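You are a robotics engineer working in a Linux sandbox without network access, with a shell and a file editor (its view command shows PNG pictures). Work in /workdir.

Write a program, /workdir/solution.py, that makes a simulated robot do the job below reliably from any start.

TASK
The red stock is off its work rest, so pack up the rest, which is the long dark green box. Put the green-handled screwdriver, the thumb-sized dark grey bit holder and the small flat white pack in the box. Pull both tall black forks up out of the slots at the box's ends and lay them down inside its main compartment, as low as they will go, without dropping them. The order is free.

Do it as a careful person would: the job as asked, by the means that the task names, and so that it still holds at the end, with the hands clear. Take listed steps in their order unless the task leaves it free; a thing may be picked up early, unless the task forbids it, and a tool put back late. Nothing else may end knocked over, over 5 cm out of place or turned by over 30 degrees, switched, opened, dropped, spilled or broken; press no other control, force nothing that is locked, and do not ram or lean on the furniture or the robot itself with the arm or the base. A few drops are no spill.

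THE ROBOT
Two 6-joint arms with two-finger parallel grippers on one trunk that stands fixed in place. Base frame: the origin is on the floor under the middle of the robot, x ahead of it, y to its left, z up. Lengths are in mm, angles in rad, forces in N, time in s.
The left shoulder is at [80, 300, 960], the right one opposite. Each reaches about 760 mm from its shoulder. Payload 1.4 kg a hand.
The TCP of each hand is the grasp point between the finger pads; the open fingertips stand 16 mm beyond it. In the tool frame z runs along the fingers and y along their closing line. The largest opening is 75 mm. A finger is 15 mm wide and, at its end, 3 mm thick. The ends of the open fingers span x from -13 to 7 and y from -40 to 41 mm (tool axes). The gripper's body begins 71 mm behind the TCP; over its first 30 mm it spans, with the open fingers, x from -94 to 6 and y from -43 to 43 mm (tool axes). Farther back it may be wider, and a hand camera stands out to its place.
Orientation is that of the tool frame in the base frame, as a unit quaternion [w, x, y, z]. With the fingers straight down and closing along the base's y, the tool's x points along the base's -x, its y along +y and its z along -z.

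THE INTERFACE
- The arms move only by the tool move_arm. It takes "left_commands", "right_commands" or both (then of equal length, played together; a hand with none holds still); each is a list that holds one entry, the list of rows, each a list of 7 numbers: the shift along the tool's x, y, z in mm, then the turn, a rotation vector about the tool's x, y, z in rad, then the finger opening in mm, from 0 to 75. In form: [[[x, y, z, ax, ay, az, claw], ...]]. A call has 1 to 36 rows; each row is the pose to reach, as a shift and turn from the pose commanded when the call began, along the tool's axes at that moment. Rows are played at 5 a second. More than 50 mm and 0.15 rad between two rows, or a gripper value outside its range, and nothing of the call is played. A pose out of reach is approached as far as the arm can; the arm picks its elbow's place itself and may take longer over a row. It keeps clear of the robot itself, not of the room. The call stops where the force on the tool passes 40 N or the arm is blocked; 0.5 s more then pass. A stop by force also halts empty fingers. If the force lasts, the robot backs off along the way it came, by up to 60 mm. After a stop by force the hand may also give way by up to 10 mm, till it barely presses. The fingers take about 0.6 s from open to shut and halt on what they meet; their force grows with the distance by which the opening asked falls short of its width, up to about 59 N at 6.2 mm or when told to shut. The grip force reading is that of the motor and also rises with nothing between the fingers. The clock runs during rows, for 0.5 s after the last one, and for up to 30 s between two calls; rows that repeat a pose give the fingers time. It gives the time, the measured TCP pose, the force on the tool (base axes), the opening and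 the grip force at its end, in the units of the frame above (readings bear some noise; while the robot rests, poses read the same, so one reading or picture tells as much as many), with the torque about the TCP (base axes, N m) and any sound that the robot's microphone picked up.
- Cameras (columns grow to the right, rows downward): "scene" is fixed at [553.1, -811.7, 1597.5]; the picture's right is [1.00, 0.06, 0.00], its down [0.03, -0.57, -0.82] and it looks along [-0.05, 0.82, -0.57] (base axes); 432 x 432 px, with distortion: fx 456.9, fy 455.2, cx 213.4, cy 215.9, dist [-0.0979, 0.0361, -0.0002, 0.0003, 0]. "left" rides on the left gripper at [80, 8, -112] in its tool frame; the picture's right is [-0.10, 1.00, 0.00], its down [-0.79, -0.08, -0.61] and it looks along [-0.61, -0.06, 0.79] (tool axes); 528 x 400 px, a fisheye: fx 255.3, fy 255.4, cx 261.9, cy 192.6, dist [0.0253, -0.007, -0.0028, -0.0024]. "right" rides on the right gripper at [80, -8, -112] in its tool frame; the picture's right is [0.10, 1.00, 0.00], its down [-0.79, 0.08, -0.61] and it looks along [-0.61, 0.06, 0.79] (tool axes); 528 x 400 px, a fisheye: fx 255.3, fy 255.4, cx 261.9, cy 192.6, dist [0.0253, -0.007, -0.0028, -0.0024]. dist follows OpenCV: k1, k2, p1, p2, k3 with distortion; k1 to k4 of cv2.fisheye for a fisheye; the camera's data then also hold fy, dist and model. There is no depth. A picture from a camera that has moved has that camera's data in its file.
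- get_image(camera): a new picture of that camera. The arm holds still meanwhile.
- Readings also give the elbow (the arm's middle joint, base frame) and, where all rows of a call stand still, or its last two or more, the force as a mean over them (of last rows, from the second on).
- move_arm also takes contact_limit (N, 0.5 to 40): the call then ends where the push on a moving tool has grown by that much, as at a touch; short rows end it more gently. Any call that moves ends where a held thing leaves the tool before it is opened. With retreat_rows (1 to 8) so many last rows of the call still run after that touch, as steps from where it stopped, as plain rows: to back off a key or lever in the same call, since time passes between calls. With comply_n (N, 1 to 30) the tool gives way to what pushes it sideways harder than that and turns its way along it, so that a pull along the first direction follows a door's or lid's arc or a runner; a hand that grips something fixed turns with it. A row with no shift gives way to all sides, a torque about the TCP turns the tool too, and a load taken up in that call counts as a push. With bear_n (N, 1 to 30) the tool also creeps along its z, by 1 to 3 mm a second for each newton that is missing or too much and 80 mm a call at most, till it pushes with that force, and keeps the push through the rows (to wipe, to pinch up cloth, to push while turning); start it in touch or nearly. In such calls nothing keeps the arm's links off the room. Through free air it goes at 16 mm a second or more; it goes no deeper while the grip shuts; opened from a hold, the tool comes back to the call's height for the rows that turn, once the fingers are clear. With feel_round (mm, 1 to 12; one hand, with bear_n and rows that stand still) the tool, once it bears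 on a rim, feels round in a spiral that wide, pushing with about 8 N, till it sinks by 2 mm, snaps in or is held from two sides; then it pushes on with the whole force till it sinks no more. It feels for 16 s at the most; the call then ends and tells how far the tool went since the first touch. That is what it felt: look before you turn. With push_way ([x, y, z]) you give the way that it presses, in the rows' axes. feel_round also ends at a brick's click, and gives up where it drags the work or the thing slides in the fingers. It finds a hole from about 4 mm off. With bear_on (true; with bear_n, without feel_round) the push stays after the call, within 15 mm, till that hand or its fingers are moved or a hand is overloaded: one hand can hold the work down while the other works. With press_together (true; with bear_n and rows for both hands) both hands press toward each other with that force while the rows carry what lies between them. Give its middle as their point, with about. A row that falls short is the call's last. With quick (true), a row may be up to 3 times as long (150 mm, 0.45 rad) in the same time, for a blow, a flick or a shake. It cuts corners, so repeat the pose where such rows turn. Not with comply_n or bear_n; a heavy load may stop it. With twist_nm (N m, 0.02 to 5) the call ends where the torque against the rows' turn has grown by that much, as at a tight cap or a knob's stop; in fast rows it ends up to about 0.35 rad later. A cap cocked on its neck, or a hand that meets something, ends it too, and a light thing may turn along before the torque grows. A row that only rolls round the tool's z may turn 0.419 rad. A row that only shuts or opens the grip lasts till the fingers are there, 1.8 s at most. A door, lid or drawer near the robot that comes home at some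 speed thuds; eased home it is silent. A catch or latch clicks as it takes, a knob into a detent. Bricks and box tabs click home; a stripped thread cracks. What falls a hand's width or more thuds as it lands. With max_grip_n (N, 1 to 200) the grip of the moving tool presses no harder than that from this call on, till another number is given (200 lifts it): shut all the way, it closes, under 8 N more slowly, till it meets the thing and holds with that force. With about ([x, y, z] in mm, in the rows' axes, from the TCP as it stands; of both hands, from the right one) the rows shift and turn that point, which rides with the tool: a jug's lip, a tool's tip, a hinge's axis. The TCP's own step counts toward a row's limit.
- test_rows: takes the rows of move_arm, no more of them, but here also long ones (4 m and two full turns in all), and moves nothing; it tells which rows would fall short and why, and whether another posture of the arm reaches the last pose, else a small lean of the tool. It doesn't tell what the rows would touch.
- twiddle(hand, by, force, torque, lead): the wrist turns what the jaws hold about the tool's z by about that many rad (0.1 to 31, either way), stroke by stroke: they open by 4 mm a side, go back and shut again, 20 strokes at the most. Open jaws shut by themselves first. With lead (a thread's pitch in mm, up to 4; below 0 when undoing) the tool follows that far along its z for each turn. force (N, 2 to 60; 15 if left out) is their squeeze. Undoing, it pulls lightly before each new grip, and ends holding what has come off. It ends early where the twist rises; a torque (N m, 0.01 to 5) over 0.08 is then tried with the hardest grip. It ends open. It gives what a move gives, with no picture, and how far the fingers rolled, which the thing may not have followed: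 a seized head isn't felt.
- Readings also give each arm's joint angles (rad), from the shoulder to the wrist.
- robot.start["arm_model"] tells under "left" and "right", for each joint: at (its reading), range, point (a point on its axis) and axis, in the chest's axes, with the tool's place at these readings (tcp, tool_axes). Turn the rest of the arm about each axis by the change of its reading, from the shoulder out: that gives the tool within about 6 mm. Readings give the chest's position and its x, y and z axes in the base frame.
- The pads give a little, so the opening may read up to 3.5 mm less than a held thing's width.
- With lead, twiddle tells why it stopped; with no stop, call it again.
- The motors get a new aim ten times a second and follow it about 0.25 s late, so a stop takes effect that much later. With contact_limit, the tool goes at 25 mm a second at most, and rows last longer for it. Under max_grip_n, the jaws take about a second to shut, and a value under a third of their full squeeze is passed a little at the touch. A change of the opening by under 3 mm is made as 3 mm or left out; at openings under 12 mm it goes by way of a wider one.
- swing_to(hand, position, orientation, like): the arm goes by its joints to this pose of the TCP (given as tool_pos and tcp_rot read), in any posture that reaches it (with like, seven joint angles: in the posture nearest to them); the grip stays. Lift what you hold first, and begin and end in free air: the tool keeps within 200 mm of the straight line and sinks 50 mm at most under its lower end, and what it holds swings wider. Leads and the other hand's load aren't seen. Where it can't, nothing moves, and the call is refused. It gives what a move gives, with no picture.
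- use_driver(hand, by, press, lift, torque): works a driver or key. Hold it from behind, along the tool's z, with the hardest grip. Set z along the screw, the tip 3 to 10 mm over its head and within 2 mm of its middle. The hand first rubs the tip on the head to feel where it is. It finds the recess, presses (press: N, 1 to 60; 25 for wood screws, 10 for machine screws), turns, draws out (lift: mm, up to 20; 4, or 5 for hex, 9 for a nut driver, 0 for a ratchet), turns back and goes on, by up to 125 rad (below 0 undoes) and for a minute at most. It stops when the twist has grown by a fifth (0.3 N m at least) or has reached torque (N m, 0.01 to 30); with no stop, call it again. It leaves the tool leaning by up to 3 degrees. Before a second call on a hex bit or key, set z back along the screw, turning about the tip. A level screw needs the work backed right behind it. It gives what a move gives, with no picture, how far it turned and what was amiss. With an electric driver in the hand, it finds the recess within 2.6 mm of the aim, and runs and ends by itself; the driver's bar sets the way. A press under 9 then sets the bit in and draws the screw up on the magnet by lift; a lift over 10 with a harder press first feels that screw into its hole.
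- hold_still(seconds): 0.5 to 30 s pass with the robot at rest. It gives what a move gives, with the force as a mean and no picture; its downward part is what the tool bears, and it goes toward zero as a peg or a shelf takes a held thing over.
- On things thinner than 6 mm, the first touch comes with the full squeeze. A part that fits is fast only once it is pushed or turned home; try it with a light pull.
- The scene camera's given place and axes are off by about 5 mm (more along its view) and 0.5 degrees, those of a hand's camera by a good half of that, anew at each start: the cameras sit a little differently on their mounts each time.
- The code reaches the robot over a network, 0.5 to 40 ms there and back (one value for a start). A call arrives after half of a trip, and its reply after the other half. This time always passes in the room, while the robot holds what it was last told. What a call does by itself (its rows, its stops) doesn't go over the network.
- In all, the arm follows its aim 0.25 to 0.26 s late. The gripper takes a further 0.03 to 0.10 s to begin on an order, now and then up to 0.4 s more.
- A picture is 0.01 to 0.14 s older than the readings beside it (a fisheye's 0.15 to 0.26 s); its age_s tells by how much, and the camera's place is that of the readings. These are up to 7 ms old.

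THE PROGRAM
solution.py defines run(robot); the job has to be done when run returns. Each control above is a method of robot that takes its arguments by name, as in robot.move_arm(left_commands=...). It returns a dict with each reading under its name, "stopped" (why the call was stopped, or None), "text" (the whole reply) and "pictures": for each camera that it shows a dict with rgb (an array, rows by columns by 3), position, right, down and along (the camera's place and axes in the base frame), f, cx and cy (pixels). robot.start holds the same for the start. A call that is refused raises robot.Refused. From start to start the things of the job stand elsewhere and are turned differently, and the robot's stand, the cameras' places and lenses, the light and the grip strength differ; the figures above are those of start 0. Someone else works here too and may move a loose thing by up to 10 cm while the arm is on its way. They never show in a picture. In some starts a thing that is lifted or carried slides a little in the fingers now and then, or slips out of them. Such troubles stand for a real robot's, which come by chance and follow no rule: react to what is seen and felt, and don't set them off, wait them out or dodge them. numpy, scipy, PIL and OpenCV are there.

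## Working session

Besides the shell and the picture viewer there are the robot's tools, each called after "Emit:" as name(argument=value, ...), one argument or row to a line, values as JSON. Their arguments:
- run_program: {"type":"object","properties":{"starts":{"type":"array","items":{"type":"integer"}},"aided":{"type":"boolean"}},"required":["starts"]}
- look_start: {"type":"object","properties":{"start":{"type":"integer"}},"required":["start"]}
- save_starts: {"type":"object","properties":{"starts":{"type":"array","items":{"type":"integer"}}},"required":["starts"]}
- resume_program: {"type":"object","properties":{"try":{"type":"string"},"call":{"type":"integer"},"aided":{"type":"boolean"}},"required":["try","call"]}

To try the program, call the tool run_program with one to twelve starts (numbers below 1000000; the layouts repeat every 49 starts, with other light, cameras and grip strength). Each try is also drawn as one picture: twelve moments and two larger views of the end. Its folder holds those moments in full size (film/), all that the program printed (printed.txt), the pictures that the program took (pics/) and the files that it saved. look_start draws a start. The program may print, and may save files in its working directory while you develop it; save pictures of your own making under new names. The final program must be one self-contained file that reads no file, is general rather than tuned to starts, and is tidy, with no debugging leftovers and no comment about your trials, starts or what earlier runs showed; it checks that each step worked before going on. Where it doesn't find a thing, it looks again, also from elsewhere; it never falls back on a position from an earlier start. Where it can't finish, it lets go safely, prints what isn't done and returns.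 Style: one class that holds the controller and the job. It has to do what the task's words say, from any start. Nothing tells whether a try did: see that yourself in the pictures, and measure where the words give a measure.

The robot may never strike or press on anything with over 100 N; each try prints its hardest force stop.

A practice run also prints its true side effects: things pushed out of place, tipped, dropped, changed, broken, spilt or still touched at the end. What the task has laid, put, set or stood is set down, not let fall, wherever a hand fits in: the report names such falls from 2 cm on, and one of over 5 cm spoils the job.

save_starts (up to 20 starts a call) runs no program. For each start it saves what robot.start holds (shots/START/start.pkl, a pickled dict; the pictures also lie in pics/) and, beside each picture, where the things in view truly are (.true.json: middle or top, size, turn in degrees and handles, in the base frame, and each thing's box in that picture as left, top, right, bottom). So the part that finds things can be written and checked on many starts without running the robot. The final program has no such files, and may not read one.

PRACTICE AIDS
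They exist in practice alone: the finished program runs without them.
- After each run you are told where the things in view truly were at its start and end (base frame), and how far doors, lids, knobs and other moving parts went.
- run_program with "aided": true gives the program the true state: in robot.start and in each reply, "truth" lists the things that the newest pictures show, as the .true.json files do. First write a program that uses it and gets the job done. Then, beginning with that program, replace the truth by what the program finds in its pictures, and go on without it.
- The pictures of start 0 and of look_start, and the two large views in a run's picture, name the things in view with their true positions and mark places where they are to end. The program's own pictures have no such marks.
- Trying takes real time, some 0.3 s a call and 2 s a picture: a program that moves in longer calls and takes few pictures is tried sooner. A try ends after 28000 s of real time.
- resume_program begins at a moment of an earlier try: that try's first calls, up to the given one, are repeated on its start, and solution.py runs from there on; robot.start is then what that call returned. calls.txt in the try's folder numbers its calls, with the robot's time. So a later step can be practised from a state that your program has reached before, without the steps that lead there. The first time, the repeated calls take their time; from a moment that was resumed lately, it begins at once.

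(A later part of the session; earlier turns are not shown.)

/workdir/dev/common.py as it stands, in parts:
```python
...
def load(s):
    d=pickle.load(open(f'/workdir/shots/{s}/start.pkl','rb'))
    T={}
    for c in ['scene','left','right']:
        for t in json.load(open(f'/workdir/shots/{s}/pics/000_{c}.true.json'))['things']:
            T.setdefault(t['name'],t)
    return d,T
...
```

```bash
cd /workdir && cat src/edges.py src/ctrl.py
```

```text
def prism(outline, low, high, step=8.0, dark=True):
    """Samples of the edges of an upright prism over a counter-clockwise outline.

    Each holds a point, the edge's direction and the normals of its two faces (turned inward on a pale thing)."""
    corners, up = np.c_[outline, np.zeros(len(outline))], np.array([0, 0, 1.0])
    sides = np.roll(corners, -1, 0) - corners
    normals = unit(np.cross(sides, up))
    samples = []
    for i, (corner, side, normal) in enumerate(zip(corners, sides, normals)):
        for start, span, face in ((corner + low * up, side, -up), (corner + high * up, side, up),
                                  (corner + low * up, (high - low) * up, normals[i - 1])):
            count = int(np.linalg.norm(span) / step + 0.7)
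            samples += [(start + span * (k + 0.5) / count, unit(span), normal, face) for k in range(count)]
    return np.array(samples) * np.array([1, 1, 1, 1] if dark else [1, 1, -1, -1])[:, None]


def moved(T, edges):
    return edges @ T[:3, :3].T + np.outer([1, 0, 0, 0], T[:3, 3])


def oblong(half_x, half_y, radius, steps=5):
    a = np.linspace(0, np.pi / 2, steps)
    quarter = np.c_[half_x - radius + radius * np.cos(a), half_y - radius + radius * np.sin(a)]
    return np.r_[quarter, quarter[::-1] * [-1, 1], -quarter, quarter[::-1] * [1, -1]]


def fork_outline(name):
    half = np.array(FORKS[name], float)
    return np.r_[half, half[-2::-1] * [-1, 1]]


def fork_edges(name):
    return moved(turn('x', np.pi / 2), prism(fork_outline(name), -FORK_THICK / 2, FORK_THICK / 2))


def sample(image, pixels):
    """Values at pixels of any shape, 0 outside the picture."""
    flat = np.resize(pixels.astype(np.float32), (pixels[..., 0].size // 1000 + 1, 1000, 2))
    values = cv2.remap(image, flat, None, cv2.INTER_LINEAR).reshape((-1,) + image.shape[2:])
    return values[:pixels[..., 0].size].reshape(pixels.shape[:-1] + image.shape[2:])


def silhouette(view, T, edges):
    """Pixels of the edges, their outward directions and which of them outline the thing, at poses in the camera's frame."""
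    point, way, a, b = (edges[:, k] @ np.swapaxes(T[..., :3, :3], -1, -2) for k in range(4))
    point = point + T[..., None, :3, 3]
    out = unit(np.cross(point, way))
    out *= np.sign((out * (a + b)).sum(-1, keepdims=True))
    pixels = project(view, point)
    seen = ((a * point).sum(-1) * (b * point).sum(-1) < 0) & (point[..., 2] > 20) & (sample(view['mask'], pixels) > 0)
    return pixels, unit(project(view, point + out) - pixels), seen


def find_edges(view, T, edges, reach):
    """The edges that show within `reach` pixels of where they are expected, and the rays on which they do."""
    pixels, out, seen = silhouette(view, T, edges)
    pixels, out, edges = pixels[seen], out[seen], edges[seen]
    steps = np.arange(-reach, reach + 0.1, 0.5)
    rise = (sample(view['slope'], pixels[:, None] + steps[:, None] * out[:, None]) * out[:, None]).sum(-1)
    best = (rise * (1 - 0.5 * (steps / reach) ** 2)).argmax(1).clip(1, len(steps) - 2)
    a, b, c = np.take_along_axis(rise, best[:, None] + [-1, 0, 1], 1).T
    found = (b > 4) & (b >= a) & (b >= c)
    offset = steps[best] + 0.25 * (a - c) / np.minimum(a - 2 * b + c, -1e-6)
    return edges[found], unproject(view, (pixels + offset[:, None] * out)[found])


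def edge_miss(T, edges, rays):
    """Angles by which rays miss their edges, each at its own pose in the camera's frame."""
    point, way = ((T[..., :3, :3] @ edges[:, k, :, None])[..., 0] for k in range(2))
    return (unit(np.cross(point + T[..., :3, 3], way)) * rays).sum(-1)


def least_squares(residuals, x, spread, scales):
    """Robust Gauss-Newton steps; `spread` is how far each parameter is likely to be from zero."""
    for scale in scales:
        r = residuals(x)
        J = np.stack([(residuals(x + step / 1000) - r) * 1000 for step in np.diag(spread)], 1)
        weighted = J.T / (scale ** 2 + r ** 2)
        x = x - spread * np.linalg.solve(weighted @ J + np.eye(len(x)), weighted @ r + x / spread)
    return x


class Trouble(Exception):
    """A step did not work."""


class Packer:
    """Calibrates the arms on what the hands see, then packs the rest."""

    def __init__(self, robot):
        self.robot, self.state = robot, robot.start
        self.error = {hand: np.zeros(12) for hand in SIDE}  # joint offsets, then the camera's offset on its mount
        self.opening = {hand: 75.0 for hand in SIDE}
        self.load = {hand: np.zeros((0, 3)) for hand in SIDE}  # points of the held thing, in the tool frame
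        self.box = np.eye(4)
        self.blocks = {}  # obstacles by name: pose in the box frame and half sizes
        self.field = None
        self.views = []

    # Moving

    def call(self, name, **arguments):
        reply = getattr(self.robot, name)(**arguments)
        if 'time' in reply:
            self.state = reply
        return reply

    def reading(self, hand):
        return np.array(self.state[hand + '_joint angles'])[JOINTS]

    def joints(self, hand):
        return self.reading(hand) + self.error[hand][:6]

    def pose(self, hand):
        return fk(SIDE[hand], self.joints(hand))

    def width(self, hand):
        return self.state[hand + '_grip_width']

    def play(self, hand, path, opening=None, pace=30.0, rest=1, **limits):
        """Follows true tool poses at `pace` mm a row, easing in and out. Tells whether it ran to the end.

        Rows count from where the tool is read to be, so the lag that friction leaves is carried along."""
        side = SIDE[hand]
        path = fk(side, ik(side, np.concatenate([self.pose(hand)[None], path])) - self.error[hand][:6])
        steps = to_twist(inv(path[:-1]) @ path[1:])
        lengths = np.maximum(np.linalg.norm(steps[:, :3], axis=1), 300 * np.linalg.norm(steps[:, 3:], axis=1))
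        marks = np.r_[0, np.cumsum(lengths + 1e-6)]
        first, last = self.opening[hand], self.opening[hand] if opening is None else opening
        count = int(np.ceil(1.3 * marks[-1] / pace))
        t = np.minimum(np.arange(1, count + rest + 1) / count, 1)
        t -= 0.3 * np.sin(2 * np.pi * t) / (2 * np.pi)
        at = np.minimum(np.interp(t * marks[-1], marks, np.arange(len(marks))), len(steps) - 1e-9)
        poses = path[at.astype(int)] @ from_twist(steps[at.astype(int)] * (at % 1)[:, None])
        openings = np.clip(first + t * (last - first), 0, 75)
        origin = path[0]
        for part in np.array_split(np.arange(len(poses)), (len(poses) + 35) // 36):
            rows = np.c_[to_twist(inv(origin) @ poses[part]), openings[part]]
            reply = self.call('move_arm', **{hand + '_commands': [rows.tolist()]}, **limits)
            origin, self.opening[hand] = poses[part[-1]], openings[part[-1]]
            if reply['stopped'] or 'out of reach' in reply['text']:
                return False
        return True

    def line(self, hand, target, **options):
        return self.play(hand, between(self.pose(hand), target, 12)[1:], **options)

    def settle(self, hand, target, within=1.5):
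        """Takes up the lag of the soft joints."""
        for _ in range(4):
            miss = to_twist(inv(self.pose(hand)) @ target)
            if np.linalg.norm(miss[:3]) < within and np.linalg.norm(miss[3:]) < within * DEG:
                return
            self.line(hand, target, pace=8)

    def grip(self, hand, opening, **limits):
        self.opening[hand] = opening
        self.call('move_arm', **{hand + '_commands': [[[0.0] * 6 + [float(opening)]] * 3]}, **limits)
        return self.width(hand)

    def go(self, hand, target, room=20.0, pace=40.0):
        """Goes round all obstacles to a pose in free air."""
        for _ in range(3):
            way = self.route(hand, self.joints(hand), ik(SIDE[hand], target), room)
            if self.play(hand, fk(SIDE[hand], way), pace=pace):
                return
            self.check_hold(hand)
        raise Trouble(f'the {hand} arm does not get through')

    def check_hold(self, hand):
        if len(self.load[hand]) and self.width(hand) < 4:
            self.load[hand] = self.load[hand][:0]
            raise Trouble('it slipped out of the fingers')

    def park(self, hand):
        self.go(hand, fk(SIDE[hand], PARKED))

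    # Keeping clear

    def map_box(self, contents=0.0):
        """Distances from the box and from its contents, given as a height map, on a grid."""
        heights = np.maximum(box_height(*np.moveaxis(GRID, -1, 0)), contents)
        solid = CELL * np.arange(76) < heights[..., None]
        cells = ndimage.distance_transform_edt(~solid) - ndimage.distance_transform_edt(solid) + solid - 0.5
        self.field = (CELL * cells).astype(np.float32)

    def distance(self, points, skip=()):
        """How far points of the box frame are from all obstacles but the blocks named."""
        cell = (points - [*GRID[0, 0], 0]) / CELL
        inside = np.clip(cell, 0, np.array(self.field.shape) - 1)
        d = ndimage.map_coordinates(self.field, np.moveaxis(inside, -1, 0), order=1)
        d = np.hypot(np.maximum(d, 0), CELL * np.linalg.norm(cell - inside, axis=-1)) + np.minimum(d, 0)
        for name, block in self.blocks.items():
            if name not in skip:
                d = np.minimum(d, block_distance(*block, points))
        return d

    def balls(self, hand, q):
        """Middles of the balls that cover the arm, the wrist and the camera."""
        frames = np.stack(links(SIDE[hand], q), -3)[..., BALLS[:, 0].astype(int), :, :]
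        return apply(frames, BALLS[:, None, 1:4])[..., 0, :]

    def slack(self, hand, q):
        """Degrees that the tightest joint has left; an almost straight elbow counts as its limit."""
        left = np.minimum(q - RANGE[:, 0], RANGE[:, 1] - q) - abs(self.error[hand][:6]) * [1, 1, 0, 1, 1, 1]
        return np.minimum(left.min(-1), q[..., 2] - max(self.error[hand][2], 0) - BEND - 14 * DEG) / DEG

    def room(self, hand, T, opening, load=None, skip=()):
        """Clearance of the arm, and of its load, at tool poses, and the slack of its joints."""
        q = ik(SIDE[hand], T)
        finger = FINGER + [0, opening / 2, 0]
        points = np.concatenate([PALM, finger, finger * [1, -1, 1]] + ([] if load is None else [load]))
        to_box = inv(self.box)
        hand_room = self.distance(apply(to_box @ T, points), skip).min(-1)
        arm_room = (self.distance(apply(to_box, self.balls(hand, q)), skip) - BALLS[:, 4]).min(-1)
        return np.minimum(hand_room, arm_room), self.slack(hand, q)

    def route(self, hand, start, goal, room):
        """Joint angles along a short way that keeps clear of the things and of the robot itself."""
        other = 'left' if hand == 'right' else 'right'
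        others = self.balls(other, self.joints(other))
        own, load = BALLS[:, 0] < 2, self.load[hand]
        opening = self.width(hand)

        def clearance(q):
            T, balls = fk(SIDE[hand], q), self.balls(hand, q)
            outer = np.concatenate([apply(T, np.r_[PALM[::6], [[0, 0, 16]], load[::3]]), balls[:, BALLS[:, 0] == 3]], 1)
            to_own = np.linalg.norm(outer[:, :, None] - balls[:, None, own], axis=-1) - BALLS[own, 4]
            to_other = np.linalg.norm(outer[:, :, None] - others, axis=-1) - BALLS[:, 4] - 40
            return np.min([self.room(hand, T, opening, load)[0], to_own.min((1, 2)), to_other.min((1, 2)),
                           outer[..., 0].min(1) - 120], 0)

        def length(a, b):
            return np.linalg.norm((b - a) * [450, 450, 400, 250, 200, 120], axis=-1)

        ends = clearance(np.array([start, goal])) - 2

        def leg(a, b):
            q = np.linspace(a, b, int(length(a, b) / 12) + 2)
            need = np.minimum(room, np.minimum(ends[0] + 0.15 * length(q, start), ends[1] + 0.15 * length(q, goal)))
            free = all((clearance(q[k]) >= need[k]).all() for k in (slice(None, None, 5), slice(None)))
            return q[1:] if free else None

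        direct = leg(start, goal)
        if direct is not None:
            return direct
        rng = np.random.default_rng(0)
        vias = start + rng.random((1500, 1)) * (goal - start)
        vias += rng.random((1500, 1)) * rng.normal([0, -0.5, 0, 0, 0, 0], [0.4, 0.4, 0.5, 0.5, 0.3, 0.5], (1500, 6))
        vias = vias[self.slack(hand, vias) > 4]
        vias = vias[clearance(vias) > room]
        reached = [[], []]
        for via in vias[np.argsort(length(start, vias) + length(vias, goal))][:300]:
            out, back = leg(start, via), leg(via, goal)
            if out is not None and back is not None:
                return np.r_[out, back]
            reached = [known + [via] * (way is not None) for known, way in zip(reached, (out, back))]
        for a, b in itertools.product(reached[0][::3][:12], reached[1][::3][:12]):
            if leg(a, b) is not None:
                return np.r_[leg(start, a), leg(a, b), leg(b, goal)]
        raise Trouble(f'there is no free way for the {hand} arm')
```

```bash
cd /workdir && cat dev/common.py dev/debug.py dev/exp1.py dev/mock.py dev/cal.py dev/mfit.py dev/ov.py
```

```text
import pickle, json, glob, os, numpy as np, cv2
def starts():
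    return sorted(int(os.path.basename(p)) for p in glob.glob('/workdir/shots/*') if os.path.exists(p+'/start.pkl'))
def load(s):
    d=pickle.load(open(f'/workdir/shots/{s}/start.pkl','rb'))
    T={}
    for c in ['scene','left','right']:
        for t in json.load(open(f'/workdir/shots/{s}/pics/000_{c}.true.json'))['things']:
            T.setdefault(t['name'],t)
    return d,T
def save(name,rgb):
    cv2.imwrite(f'/workdir/view/{name}.png',np.ascontiguousarray(rgb[...,::-1]))
def up(rgb,k):
    return cv2.resize(rgb,None,fx=k,fy=k,interpolation=cv2.INTER_CUBIC)
def sheet(ims,n):
    h=max(i.shape[0] for i in ims); w=max(i.shape[1] for i in ims)
    rows=(len(ims)+n-1)//n
    o=np.zeros((rows*h,n*w,3),np.uint8)
    for k,i in enumerate(ims):
        o[k//n*h:k//n*h+i.shape[0],k%n*w:k%n*w+i.shape[1]]=i
    return o
def label(im,t):
    im=np.ascontiguousarray(im).copy()
    cv2.putText(im,str(t),(5,20),0,0.6,(255,255,0),2); return im
def rundir(n):
    n,_,s=str(n).partition(':'); return sorted(glob.glob(f'/workdir/runs/{int(n):03d}_'+(f'start{s}' if s else '*')))[0]
def log(n): return pickle.load(open(rundir(n)+'/log.pkl','rb'))
def pics(n):
    L=pickle.load(open(rundir(n)+'/log.pkl','rb')); o=[]
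    for i,(name,k,r,x) in enumerate(L):
        if name=='get_image':
            c=k['camera']; p=dict(r['pictures'][c]); p.update(i=i,cam=c,state=x['last'],truth=r.get('truth')); o.append(p)
    return o
def gam(im,g=0.6): return (255*(im/255.)**g).astype(np.uint8)
def grid(im,x0,y0,sx,sy,step=20):
    im=np.ascontiguousarray(im).copy()
    for x in range(-1000,1400,step):
        u=int(round((x-x0)/sx))
        if 0<=u<im.shape[1]: im[::4,u]=(255,0,0); cv2.putText(im,str(x),(u+1,10),0,0.35,(255,255,0))
        u=int(round((x-y0)/sy))
        if 0<=u<im.shape[0]: im[u,::4]=(255,0,0); cv2.putText(im,str(x),(0,u-1),0,0.35,(255,255,0))
    return im


import pickle, time, traceback
np.set_printoptions(precision=1, suppress=True, linewidth=200)


class Debug(Packer):
    def __init__(self, robot):
        self.log = [('start', {}, robot.start, None)]
        self.clock = time.time()
        self.notes = {}
        super().__init__(robot)

    def call(self, name, **arguments):
        reply = super().call(name, **arguments)
        self.log.append((name, arguments, reply, dict(last={a: b for a, b in self.state.items() if a not in ('pictures', 'truth')},
                        error={h: e.copy() for h, e in self.error.items()}, box=self.box.copy(), blocks=dict(self.blocks))))
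        head = '%3d %4.0fs' % (len(self.log) - 1, time.time() - self.clock)
        if name == 'move_arm':
            h = 'left' if 'left_commands' in arguments else 'right'
            odd = [l for l in reply['text'].split('\n') if not l.startswith(('time', 'left_', 'right_', 'chest', 'left joints', 'right joints'))]
            print(head, h[0], 'n', len(arguments[h + '_commands'][0]), 'at', (inv(self.box) @ self.pose(h))[:3, 3], 'q', np.round(self.joints(h) / DEG), 'F', reply[h + '_wrist_force'],
                  'w', reply[h + '_grip_width'], reply[h + '_grip_force'], reply['stopped'] or '', odd or '')
        else:
            print(head, name, arguments)
        return reply

    def note(self, name, *values):
        self.notes.setdefault(name, []).append((len(self.log) - 1,) + values)
        print('   #', name, *values)

    def truth(self, name):
        for _, _, reply, _ in self.log[::-1]:
            for t in reply.get('truth') or []:
                if name in t['name']:
                    return t

    def dump(self):
        pickle.dump(self.log, open('log.pkl', 'wb'))
        pickle.dump(self.notes, open('notes.pkl', 'wb'))


def aim(side, x, y, z, pitch, swing, roll):
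    yaw = np.arctan2(y - 300 * side, x - 60)
    return shift(x, y, z) @ turn('z', yaw) @ turn('y', -pitch * DEG) @ turn('x', side * swing * DEG) @ turn('z', side * roll * DEG) @ DOWN


def run(robot):
    p = Debug(robot)
    try:
        bx, by, _ = p.truth('range box')['centre']
        p.box = shift(bx, by, 900); p.map_box()
        p.blocks = {n: (T @ shift(z=116), np.array([56, 12.5, 116])) for n, T in SLOTS.items()}
        p.blocks.update(strip=(shift(-220), np.array([85, 400, 55])), left=(shift(0, 700), np.array([300, 350, 100])), right=(shift(0, -750), np.array([300, 350, 100])))
        for h, s in SIDE.items():
            T = p.pose(h); p.line(h, shift(-15, 0, max(1010 - T[2, 3], 0)) @ T); p.park(h)
        for h, s in SIDE.items():
            for a in [(330, 260, 1030, 10, 0, 0), (380, 200, 1100, 35, 0, 85), (380, 200, 1100, 35, 0, -85), (430, 30, 1120, 40, 20, 0), (400, 350, 1150, 60, -35, 0)]:
                p.go(h, aim(s, a[0], a[1] * s, *a[2:]), room=45); p.call('hold_still', seconds=0.7); p.call('get_image', camera=h)
            for dx, dy, z, pitch, swing, roll in [(-70, 90, 1110, 50, 0, 90), (-70, 90, 1110, 50, 0, -90), (-90, 0, 1110, 52, 0, 110), (-90, 0, 1110, 52, 0, -110), (-160, 257, 1120, 70, 0, 0),(-200, 120, 1200, 60, 0, 100)]:
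                for extra in range(0, 40, 3):
                    T = aim(s, bx + dx - extra, by + dy * s, z, pitch + extra / 2, swing, roll)
                    c, m = p.room(h, T, 75)
                    if m > 6: break
                print(dx, dy, extra, c, m)
                if m > 6 and c > 40:
                    p.go(h, T, room=40); p.call('hold_still', seconds=0.7); p.call('get_image', camera=h)
            p.park(h)
        p.call('get_image', camera='scene')
    except Exception:
        traceback.print_exc()
    p.dump()
"""kinematic stand-in for the robot: checks rows, plays them exactly"""
import sys; sys.path.insert(0,'/workdir/src'); sys.path.insert(0,'/workdir/dev')
from base import *
from common import load
class Mock:
    class Refused(Exception): pass
    def __init__(s,n):
        d,T=load(n); s.start=dict(d,truth=list(T.values())); s.st={k:v for k,v in d.items() if k!='pictures'}
    def reply(s): return dict(s.st,stopped=None,text='time')
    def hold_still(s,**k): return s.reply()
    def get_image(s,camera): return dict(pictures={camera:s.start['pictures'][camera]},text='taken')
    def move_arm(s,**k):
        h='left' if 'left_commands' in k else 'right'; R=np.array(k[h+'_commands'][0]); assert len(R)<=36
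        T=fk(SIDE[h],np.array(s.st[h+'_joint angles'])[JOINTS])@from_twist(np.r_[np.zeros((1,6)),R[:,:6]])
        d=to_twist(inv(T[:-1])@T[1:]); assert np.linalg.norm(d[:,:3],axis=1).max()<50 and np.linalg.norm(d[:,3:],axis=1).max()<.15,d
        q=ik(SIDE[h],T); assert (q>RANGE[:,0]).all() and (q<RANGE[:,1]).all() and (q[:,2]>BEND).all(),q/DEG
        s.st[h+'_joint angles']=list(np.insert(q[-1],2,0)); s.st[h+'_grip_width']=max(R[-1,6],20); return s.reply()
if __name__=='__main__':
    g={}; exec(compile(open('/workdir/solution.py').read(),'/workdir/solution.py','exec'),g)
    import os; os.chdir('/tmp')
    for n in sys.argv[1:]: g['run'](Mock(int(n)))
import sys,time; sys.path.insert(0,'../src')
from common import *
from base import *
from ba import handmask
np.set_printoptions(precision=1,suppress=True,linewidth=200)
def given(p):
    T=np.eye(4); T[:3]=np.c_[p['right'],p['down'],p['along'],p['position']]; T[:3,:3]=Rotation.from_matrix(T[:3,:3]).as_matrix(); return T
def view(p):
    v=dict(p); h=p['cam']
    if h=='scene': return v
    v['q']=np.array(p['state'][h+'_joint angles'])[JOINTS]; v['side']=SIDE[h]
    v['mount']=inv(fk(SIDE[h],v['q']))@given(p)
    g=up(cv2.cvtColor(gam(p['rgb'],0.7),cv2.COLOR_RGB2GRAY),2)
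    k,d=cv2.SIFT_create(2000,contrastThreshold=0.015).detectAndCompute(g,cv2.resize(handmask(h),None,fx=2,fy=2))
    v['desc']=np.sqrt(d/d.sum(1,keepdims=True)); v['rays']=unproject(p,np.array([x.pt for x in k])/2-0.375)
    return v
def match(a,b,Ta,Tb,gate=0.2):
    S=a['desc']@b['desc'].T; i=np.arange(len(S)); j=S.argmax(1); best=S[i,j]; mutual=S.argmax(0)[j]==i
    S[i,j]=0; ok=mutual&(1-best<0.64*(1-S.max(1))); u,v=a['rays'][i[ok]],b['rays'][j[ok]]
    ok=abs(epi(Ta,Tb,u,v))<gate; u,v=u[ok],v[ok]
    if len(u)<15: return u[:0],v[:0]
    E,inl=cv2.findEssentialMat(u[:,:2]/u[:,2:],v[:,:2]/v[:,2:],np.eye(3),cv2.RANSAC,0.99,0.005,200)
    if E is None or inl.sum()<14: return u[:0],v[:0]
    k=np.flatnonzero(inl); k=k[np.linspace(0,len(k)-1,min(len(k),80)).astype(int)]
    return u[k],v[k]
def epi(Ta,Tb,u,v):
    b=Ta[...,:3,3]-Tb[...,:3,3]; u=(Ta[...,:3,:3]@u[...,None])[...,0]; v=(Tb[...,:3,:3]@v[...,None])[...,0]
    m,n=np.cross(b,u),np.cross(b,v)
    return (m*v).sum(-1)/np.sqrt((m*m+n*n).sum(-1)+1)
def solve(res,x,sig,scales):
    x=x.copy()
    for sc in scales:
        r=res(x); J=np.stack([(res(x+e*1e-3)-r)*1e3 for e in np.diag(sig)],1)
        w=1/(sc*sc+r*r)
        H=J.T@(J*w[:,None])+np.eye(len(x))
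        x-=sig*np.linalg.solve(H,J.T@(w*r)+x/sig)
    return x,res(x),np.linalg.inv(H)*sig*sig[:,None]
ARM=np.r_[np.array([1.5,1.5,1.5,3,3,4])*DEG,2.5,2.5,2.5,.005,.005,.005]
PLAY=np.array([.15,.1,.1,.15,.15,.15])*DEG
def cams(V,x):
    arm=x[:24].reshape(2,12)[[int(v['side']<0) for v in V]]; play=x[24:24+6*len(V)].reshape(-1,6)
    return fk(np.array([v['side'] for v in V]),np.array([v['q'] for v in V])+arm[:,:6]+play)@np.array([v['mount'] for v in V])@from_twist(arm[:,6:])
def pairs(V):
    x=np.zeros(24+6*len(V)); T=cams(V,x); M=[]
    for i,j in itertools.combinations(range(len(V)),2):
        u,v=match(V[i],V[j],T[i],T[j]); M.append(np.c_[np.full(len(u),i),np.full(len(u),j),u,v])
    return np.concatenate(M)
def calib(V,M=None):
    M=pairs(V) if M is None else M; i,j=M[:,0].astype(int),M[:,1].astype(int)
    def res(x): T=cams(V,x); return epi(T[i],T[j],M[:,2:5],M[:,5:])*255
    sig=np.r_[ARM,ARM,np.tile(PLAY,len(V))]
    x,r,C=solve(res,np.zeros(len(sig)),sig,[16,8,4,2,1,.7,.7,.7])
    return x,r,C,M
def show(x):
    for w in x[:24].reshape(2,12): print('  off',w[:6]/DEG,'mount',w[6:9],w[9:]/DEG)
if __name__=='__main__':
    t=time.time(); V=[view(p) for p in pics(6) if p['cam']!='scene' and p['i']<60]; print(time.time()-t)
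    M=pairs(V); print(time.time()-t,len(M))
    N=np.zeros((len(V),)*2,int); np.add.at(N,(M[:,0].astype(int),M[:,1].astype(int)),1); print(N+N.T); print([v['i'] for v in V])
    x,r,C,M=calib(V,M); print(time.time()-t,np.median(abs(r)),(abs(r)<1).mean()); show(x); show(np.sqrt(np.diag(C))); print(x[24:].reshape(-1,6)/DEG)
    pickle.dump((V,M,x),open('cal6.pkl','wb'))
    print({(s,c):0 for s in [] for c in []})
    for s in range(3,12):
        d,_=load(s)
        for h in SIDE:
            p=d['pictures'][h]; print(s,h,to_twist(inv(fk(SIDE[h],np.array(d[h+'_joint angles'])[JOINTS]))@given(p))*[1,1,1,57.3,57.3,57.3],p['f'],p['cx'],p['cy'],p['dist'].tolist())
from ov import *
exec(open('../src/edges.py').read())
def prep(v):
    g=cv2.GaussianBlur(255*(v['rgb'].mean(2).astype(np.float32)/255)**0.6,(0,0),0.7)
    v['slope']=np.dstack([cv2.Sobel(g,-1,1,0),cv2.Sobel(g,-1,0,1)])/8
    v['mask']=cv2.erode(handmask(v['cam']),np.ones((9,9)),borderValue=0)
def model(m):
    hx,hy,r,zt,zl,lx,ls,ly0,ly1,lz0,lz1,oy=m
    rim=moved(shift(0,oy),prism(oblong(hx,hy,r),zl,zt,STEP))
    lab=moved(shift(lx,0,55)@turn('y',-ls)@turn('y',-np.pi/2),prism([(lz0,ly0),(lz1,ly0),(lz1,ly1),(lz0,ly1)],0,.1,STEP/2,False))
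    lab=lab[lab[:,3,0]>0]
    F=np.concatenate([moved(SLOTS[n],fork_edges(n)) for n in FORKS]); return np.concatenate([rim,lab,F[F[:,0,2]>120]]),len(rim),len(lab)
STEP=12
def cams2(V,x):
    side=np.array([v['side'] for v in V]); q=np.array([v['q'] for v in V])
    arm=x[:24].reshape(2,12)[(side<0).astype(int)]; play=x[28:28+6*len(V)].reshape(-1,6)
    W=fk(side,q)@shift(-30,0,-100); reach=np.hypot(W[:,0,3]-60,W[:,1,3]-300*side)
    return fk(side,q+arm[:,:6]+play+np.outer((reach-400)/100*x[27],[0,1,0,0,0,0]))@np.array([v['mount'] for v in V])@from_twist(arm[:,6:])
if __name__=='__main__':
    V,M,x,B=loadcal('9:5'); T=inv(B)@cams(V,x); o=[]
    c,s=np.cos(.245),np.sin(.245)
    for i in (3,13,8,14):
        o.append(grid(rect(V[i],T[i],[-125-70*s,-200,55+70*c],[0,.25,0],[.25*s,0,-.25*c],1600,500),-200,70,.25,-.25))
    save('a',sheet(o,1))
from cal import *
exec(open('../src/model.py').read())
def draw(v,T,P,k=2,col=(255,0,0),im=None,g=0.55):
    im=up(gam(v['rgb'],g),k) if im is None else im
    Q=apply(inv(T),P); ok=unit(Q)[:,2]>0.3
    for uv in project(v,Q[ok]): 
        u=np.round((uv+.5)*k-.5).astype(int)
        if 0<=u[0]<im.shape[1]-1 and 0<=u[1]<im.shape[0]-1: im[u[1]:u[1]+1+(k>2),u[0]:u[0]+1+(k>2)]=col
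    return im
def ring(hx,hy,r,z,step=3):
    a=np.linspace(0,np.pi/2,8); c=np.c_[hx-r+r*np.cos(a),hy-r+r*np.sin(a)]
    c=np.r_[c,c[::-1]*[-1,1],-c,c[::-1]*[1,-1]]; return along(np.c_[c,np.full(len(c),z)],step)
def fork_pts(name,step=3):
    h=np.array(FORKS[name],float); o=along(np.r_[h,h[-2::-1]*[-1,1]],step)
    return np.concatenate([np.c_[o[:,0],np.full(len(o),s*12.5),o[:,1]] for s in (-1,1)])
def loadcal(n):
    V,M,x=pickle.load(open('cal%s.pkl'%n,'rb')); c=[t for t in log(n)[0][2]['truth'] if 'range box' in t['name']][0]['centre']
    return V,M,x,shift(c[0],c[1],900)
def rect(v,T,o,ex,ey,w,h,g=0.55):
    gr=np.mgrid[0:h,0:w].astype(float); X=np.asarray(o,float)+gr[1][...,None]*np.asarray(ex,float)+gr[0][...,None]*np.asarray(ey,float)
    uv=project(v,apply(inv(T),X.reshape(-1,3))).reshape(h,w,2).astype(np.float32)
    return cv2.remap(gam(v['rgb'],g),uv[...,0],uv[...,1],cv2.INTER_CUBIC)
if __name__=='__main__':
    V,M,x,B=loadcal('9:5'); T=inv(B)@cams(V,x)
    P=np.concatenate([ring(133,292,50,115),ring(98,258,22,12)]+[apply(SLOTS[n],fork_pts(n)) for n in FORKS])
    print([v['i'] for v in V])
    save('a',sheet([label(draw(V[i],T[i],P),V[i]['i']) for i in (3,4,8,9,13,18)],2))
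```

View /workdir/start0/pics/000_scene.png

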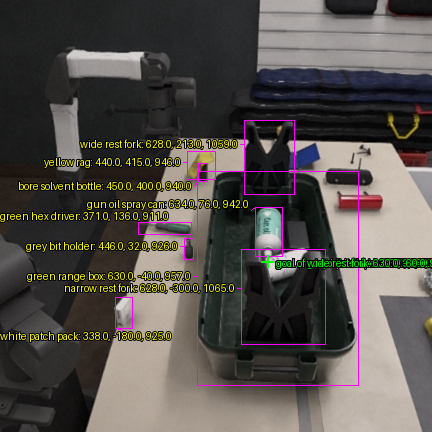

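```bash
cd /workdir/dev && python3 ov.py && cat study.py && cat ba.py | head -30 && python3 -c "
from common import *
d,T=load(0)
for k,t in T.items(): print(t)
"
```

```text
[7, 10, 13, 16, 19, 22, 25, 29, 32, 35, 39, 42, 45, 48, 51, 54, 57, 60, 64, 67, 70]
import sys,time; sys.path.insert(0,'../src')
exec(open('../src/base.py').read()+open('../src/model.py').read())
np.set_printoptions(precision=1,suppress=True,linewidth=200)
CELL=2.5; LO=np.array([-200,-370,0.]); SH=(160,296,76)
def world(extra=None):
    x,y=np.meshgrid(*[LO[i]+CELL*np.arange(SH[i]) for i in (0,1)],indexing='ij'); H=box_height(x,y)
    for c,yaw,l0,l1,r in (((18,-3),26,-52,76,26),((4,116),87,-69,69,30.5),((4,116),87,-88,0,9)):
        a=np.array([np.cos(yaw*DEG),np.sin(yaw*DEG)]); s=(x-c[0])*a[0]+(y-c[1])*a[1]; t=-(x-c[0])*a[1]+(y-c[1])*a[0]
        H=np.where((s>l0)&(s<l1)&(abs(t)<r),np.maximum(H,12+(30.5 if r==9 else r)+np.sqrt(np.maximum(r*r-t*t,0))),H)
    z=CELL*np.arange(SH[2]); solid=z<H[...,None]
    return (ndimage.distance_transform_edt(~solid)-ndimage.distance_transform_edt(solid)+solid-0.5).astype(np.float32)*CELL
SDF=world()
def dist(P):
    g=(P-LO)/CELL; c=np.clip(g,0,np.array(SH)-1)
    d=ndimage.map_coordinates(SDF,np.moveaxis(c,-1,0),order=1)
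    return np.minimum(np.hypot(np.maximum(d,0),CELL*np.linalg.norm(g-c,axis=-1))+np.minimum(d,0),P[...,2])
def hand(g): return np.concatenate([PALM,FINGER+[0,g/2,0],(FINGER+[0,g/2,0])*[1,-1,1]])
def check(side,B,T,g,blocks=()):
    q=ik(side,B@T); bad=np.isnan(q).any(-1); q=np.nan_to_num(q)
    lim=np.minimum(q-RANGE[:,0],RANGE[:,1]-q); lim[...,2]=np.minimum(lim[...,2],(q[...,2]-BEND-15*DEG))
    L=inv(B)@np.stack(links(side,q),-3); L[...,3,:,:]=T
    C=(L[...,BALLS[:,0].astype(int),:3,:]@np.c_[BALLS[:,1:4],np.ones(len(BALLS))][...,None])[...,0]
    P=np.concatenate([apply(T,hand(g)),C],-2); d=dist(P)
    for b in blocks: d=np.minimum(d,block_distance(*b,P))
    d[...,-len(BALLS):]-=BALLS[:,4]
    return d.min(-1),np.where(bad,-60,lim.min(-1)/DEG-5)
def search(score,lo,hi,n=300,rounds=14,seed=0):
    rng=np.random.default_rng(seed); lo,hi=np.array(lo,float),np.array(hi,float)
    X=rng.uniform(lo,hi,(4*n,len(lo))); S=score(X)
    for _ in range(rounds):
        k=np.argsort(-S)[:n//8]; X,S=X[k],S[k]
        N=np.clip(X[rng.integers(len(X)//2,size=n)]+0.8*(X[rng.integers(len(X),size=n)]-X[rng.integers(len(X),size=n)])+rng.normal(size=(n,len(lo)))*(hi-lo)*.01,lo,hi)
        X,S=np.r_[X,N],np.r_[S,score(N)]
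    return X[S.argmax()],S.max()
def fork_pts(name):
    h=np.array(FORKS[name],float); o=along(np.r_[h,h[-2::-1]*[-1,1]],12)
    return np.concatenate([np.c_[o[:,0],np.full(len(o),s*12.5),o[:,1]] for s in (-1,1)])
def study(bx,by,side,name,way,base,pull,verbose=False):
    B=shift(bx,by,900); L=FORKS[name][-3][1]; ys=253 if name[0]=='w' else -260
    S=shift(-2,ys,50); FP=fork_pts(name)
    rest=shift(-2,-237 if way>0 else -237+L,base+12.5)@turn('x',-way*np.pi/2)
    blocks=[] if base>20 else [(shift(-2,-260 if ys>0 else 253,165),np.array([56,12.5,116]))]
    floor=[(shift(-2,-128,24.5),np.array([56,109,12.5]))] if base>20 else []
    def score(X,show=False):
        u,w,d,p0,p2,u2,dy=X[:,:7].T
        G=shift(-w,0,u)@turn('y',-(90-d)*DEG)@DOWN
        tilt=lambda a:shift(54,0,base)@turn('y',a*DEG)@shift(-54,0,-base)@rest
        F1=shift(y=dy)@tilt(p0); T1=F1@G
        c1,m1=check(side,B,T1,25,blocks+floor)
        edge=apply(tilt(p2),np.c_[np.full(len(u),-55),np.full(len(u),way*12.5),u2][:,None])[:,0]
        T2=from_twist(np.c_[0*X[:,:3],X[:,7:10]*DEG])@T1; T2[:,:3,3]=edge; T2=T2@shift(3,-way*37.5,-16)
        c2,m2=check(side,B,T2,75,blocks+floor)
        T3=T2@shift(z=-25); c3,m3=check(side,B,T3,75,blocks+floor)
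        cf=np.min([block_distance(*b,apply(F1,FP)).min(-1) for b in blocks],0) if blocks else 99+0*u
        c=np.min([c1,c2,c3,cf],0); m=np.min([m1,m2,m3],0)
        gp=apply(G,PALM); body=np.maximum(abs(gp[...,0])-56,gp[...,2]-L)
        c=np.minimum(c,body.min(-1))
        if pull:
            c4,m4=check(side,B,S@G,75); c5,m5=check(side,B,shift(z=80)@S@G,25); c=np.min([c,c4,c5],0); m=np.min([m,m4,m5],0)
        if show: print(bx,by,side,name,way,base,'pull' if pull else 'hand','u,w,d,p0,p2,u2,dy,rot',X[0],'c %.1f m %.1f'%(c[0],m[0]),'drop %.0f'%(56*np.sin(p2[0]*DEG)+12.5*np.cos(p2[0]*DEG)-12.5),'tool z',T2[0,:3,2].round(2).tolist(),flush=True)
        return -p2+4*np.minimum(c-7,0)+2*np.minimum(m,0)-0.05*np.linalg.norm(X[:,7:10],axis=1)
    x,s=search(score,[70,20,-10,25,3,60,0,-25,-25,-25],[190,45,60,80,50,185,.1,25,25,25]); score(x[None],True)
if __name__=='__main__':
  for bx,by in ((680,110),(630,-40),(680,-90),(680,160),(680,10),(630,110)):
    study(bx,by,1,'wide fork',1,12,True)
    study(bx,by,-1,'narrow fork',1,37,True)
    study(bx,by,-1,'narrow fork',-1,45,True)
    study(bx,by,-1,'narrow fork',1,12,True)
    study(bx,by,1,'wide fork',1,37,True)
    print()
from common import *
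from geo import *
from scipy.optimize import least_squares
from scipy.sparse import lil_matrix
import sys
def handmask(c):
    m=np.zeros((400,528),np.uint8); cv2.circle(m,(262,193),290,255,-1)
    poly={'left':[(200,162),(210,175),(213,298),(266,298),(266,274),(328,268),(320,155),(332,153),(412,230),(432,275),(388,345),(345,385),(345,400),(200,400),(150,340),(108,275)],
          'right':[(192,143),(202,152),(190,266),(257,274),(257,300),(314,300),(314,160),(332,155),(426,270),(376,340),(325,400),(175,400),(122,345),(76,268),(105,222)]}[c]
    cv2.fillPoly(m,[np.array(poly)],0); return m
def feats(p):
    g=cv2.cvtColor(gam(p['rgb'],0.7),cv2.COLOR_RGB2GRAY); g=up(g,2)
    m=None if p['cam']=='scene' else cv2.resize(handmask(p['cam']),None,fx=2,fy=2)
    k,d=cv2.SIFT_create(3000,contrastThreshold=0.015).detectAndCompute(g,m)
    d=np.sqrt(d/d.sum(1,keepdims=True))
    uv=(np.array([x.pt for x in k])+0.5)/2-0.5-0.125
    return uv,d
def build(P):
    F=[feats(p) for p in P]; V=[rays(p,f[0]) for p,f in zip(P,F)]
    par={}
    def find(a):
        while par.setdefault(a,a)!=a: a=par[a]
        return a
    for i in range(len(P)):
        for j in range(i):
            b=np.array(P[i]['position'])-P[j]['position']
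            if np.linalg.norm(b)<15: continue
            S=F[i][1]@F[j][1].T
            o=np.argsort(-S,1)[:,:2]; a=np.arange(len(S))
            d1=np.sqrt(np.maximum(2-2*S[a,o[:,0]],0)); d2=np.sqrt(np.maximum(2-2*S[a,o[:,1]],0))
{'name': 'green hex driver', 'centre': [371.0, 136.0, 911.0], 'size': [25.0, 25.0, 142.0], 'yaw': -90.0, 'tilt': 92, 'foot_top_z': [894.0, 928.0], 'box': [138, 222, 191, 234]}
{'name': 'green range box', 'centre': [630.0, -40.0, 957.0], 'size': [619.0, 266.0, 115.0], 'yaw': -90.0, 'tilt': 0, 'foot_top_z': [900.0, 1015.0], 'box': [197, 171, 358, 385]}
{'name': 'grey bit holder', 'centre': [446.0, 32.0, 926.0], 'size': [22.0, 22.0, 52.0], 'yaw': -136.0, 'tilt': 0, 'foot_top_z': [900.0, 952.0], 'box': [184, 238, 193, 259]}
{'name': 'white patch pack', 'centre': [338.0, -180.0, 925.0], 'size': [14.0, 36.0, 50.0], 'yaw': -19.0, 'tilt': 0, 'foot_top_z': [900.0, 950.0], 'box': [115, 297, 132, 328]}
{'name': 'narrow rest fork', 'centre': [628.0, -300.0, 1065.0], 'size': [25.0, 112.0, 231.0], 'yaw': -90.0, 'tilt': 0, 'foot_top_z': [950.0, 1181.0], 'box': [241, 249, 325, 344]}
{'name': 'wide rest fork', 'centre': [628.0, 213.0, 1059.0], 'size': [25.0, 112.0, 218.0], 'yaw': -90.0, 'tilt': 0, 'foot_top_z': [950.0, 1168.0], 'box': [244, 120, 294, 194]}
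{'name': 'yellow rag', 'centre': [440.0, 415.0, 946.0], 'corners': [[488.0, 388.0, 972.0], [459.0, 464.0, 901.0], [418.0, 472.0, 909.0], [429.0, 346.0, 933.0]], 'top_z': 993.0, 'own_corners': [[429.0, 346.0, 933.0], [426.0, 465.0, 902.0], [459.0, 464.0, 901.0], [488.0, 388.0, 972.0]], 'lies_open': 0.42, 'box': [187, 151, 215, 179]}
{'name': 'bore solvent bottle', 'centre': [450.0, 400.0, 940.0], 'size': [28.0, 28.0, 81.0], 'yaw': -90.0, 'tilt': 0, 'foot_top_z': [900.0, 981.0], 'box': [198, 163, 207, 181]}
{'name': 'top tool unit drawer', 'centre': [562.0, 365.0, 779.0], 'handles': [[317.0, 365.0, 797.0]], 'moves': 'slides', 'axis': [-1.0, 0.0, 0.0], 'now': 0.0, 'shut_open': [0.0, 475.0]}
{'name': 'gun oil spray can', 'centre': [634.0, 76.0, 942.0], 'size': [61.0, 61.0, 138.0], 'yaw': -3.0, 'tilt': 90, 'foot_top_z': [907.0, 977.0], 'box': [255, 207, 282, 256]}
{'name': 'job card', 'centre': [622.0, 530.0, 900.0], 'corners': [[663.0, 469.0, 900.0], [657.0, 595.0, 900.0], [581.0, 591.0, 900.0], [587.0, 465.0, 900.0]], 'top_z': 900.0, 'own_corners': [[581.0, 591.0, 900.0], [587.0, 465.0, 900.0], [663.0, 469.0, 900.0], [657.0, 595.0, 900.0]], 'lies_open': 1.0}
{'name': 'steel parts tray', 'centre': [650.0, -520.0, 909.0], 'size': [150.0, 100.0, 18.0], 'yaw': -94.0, 'tilt': 0, 'foot_top_z': [900.0, 918.0]}
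```

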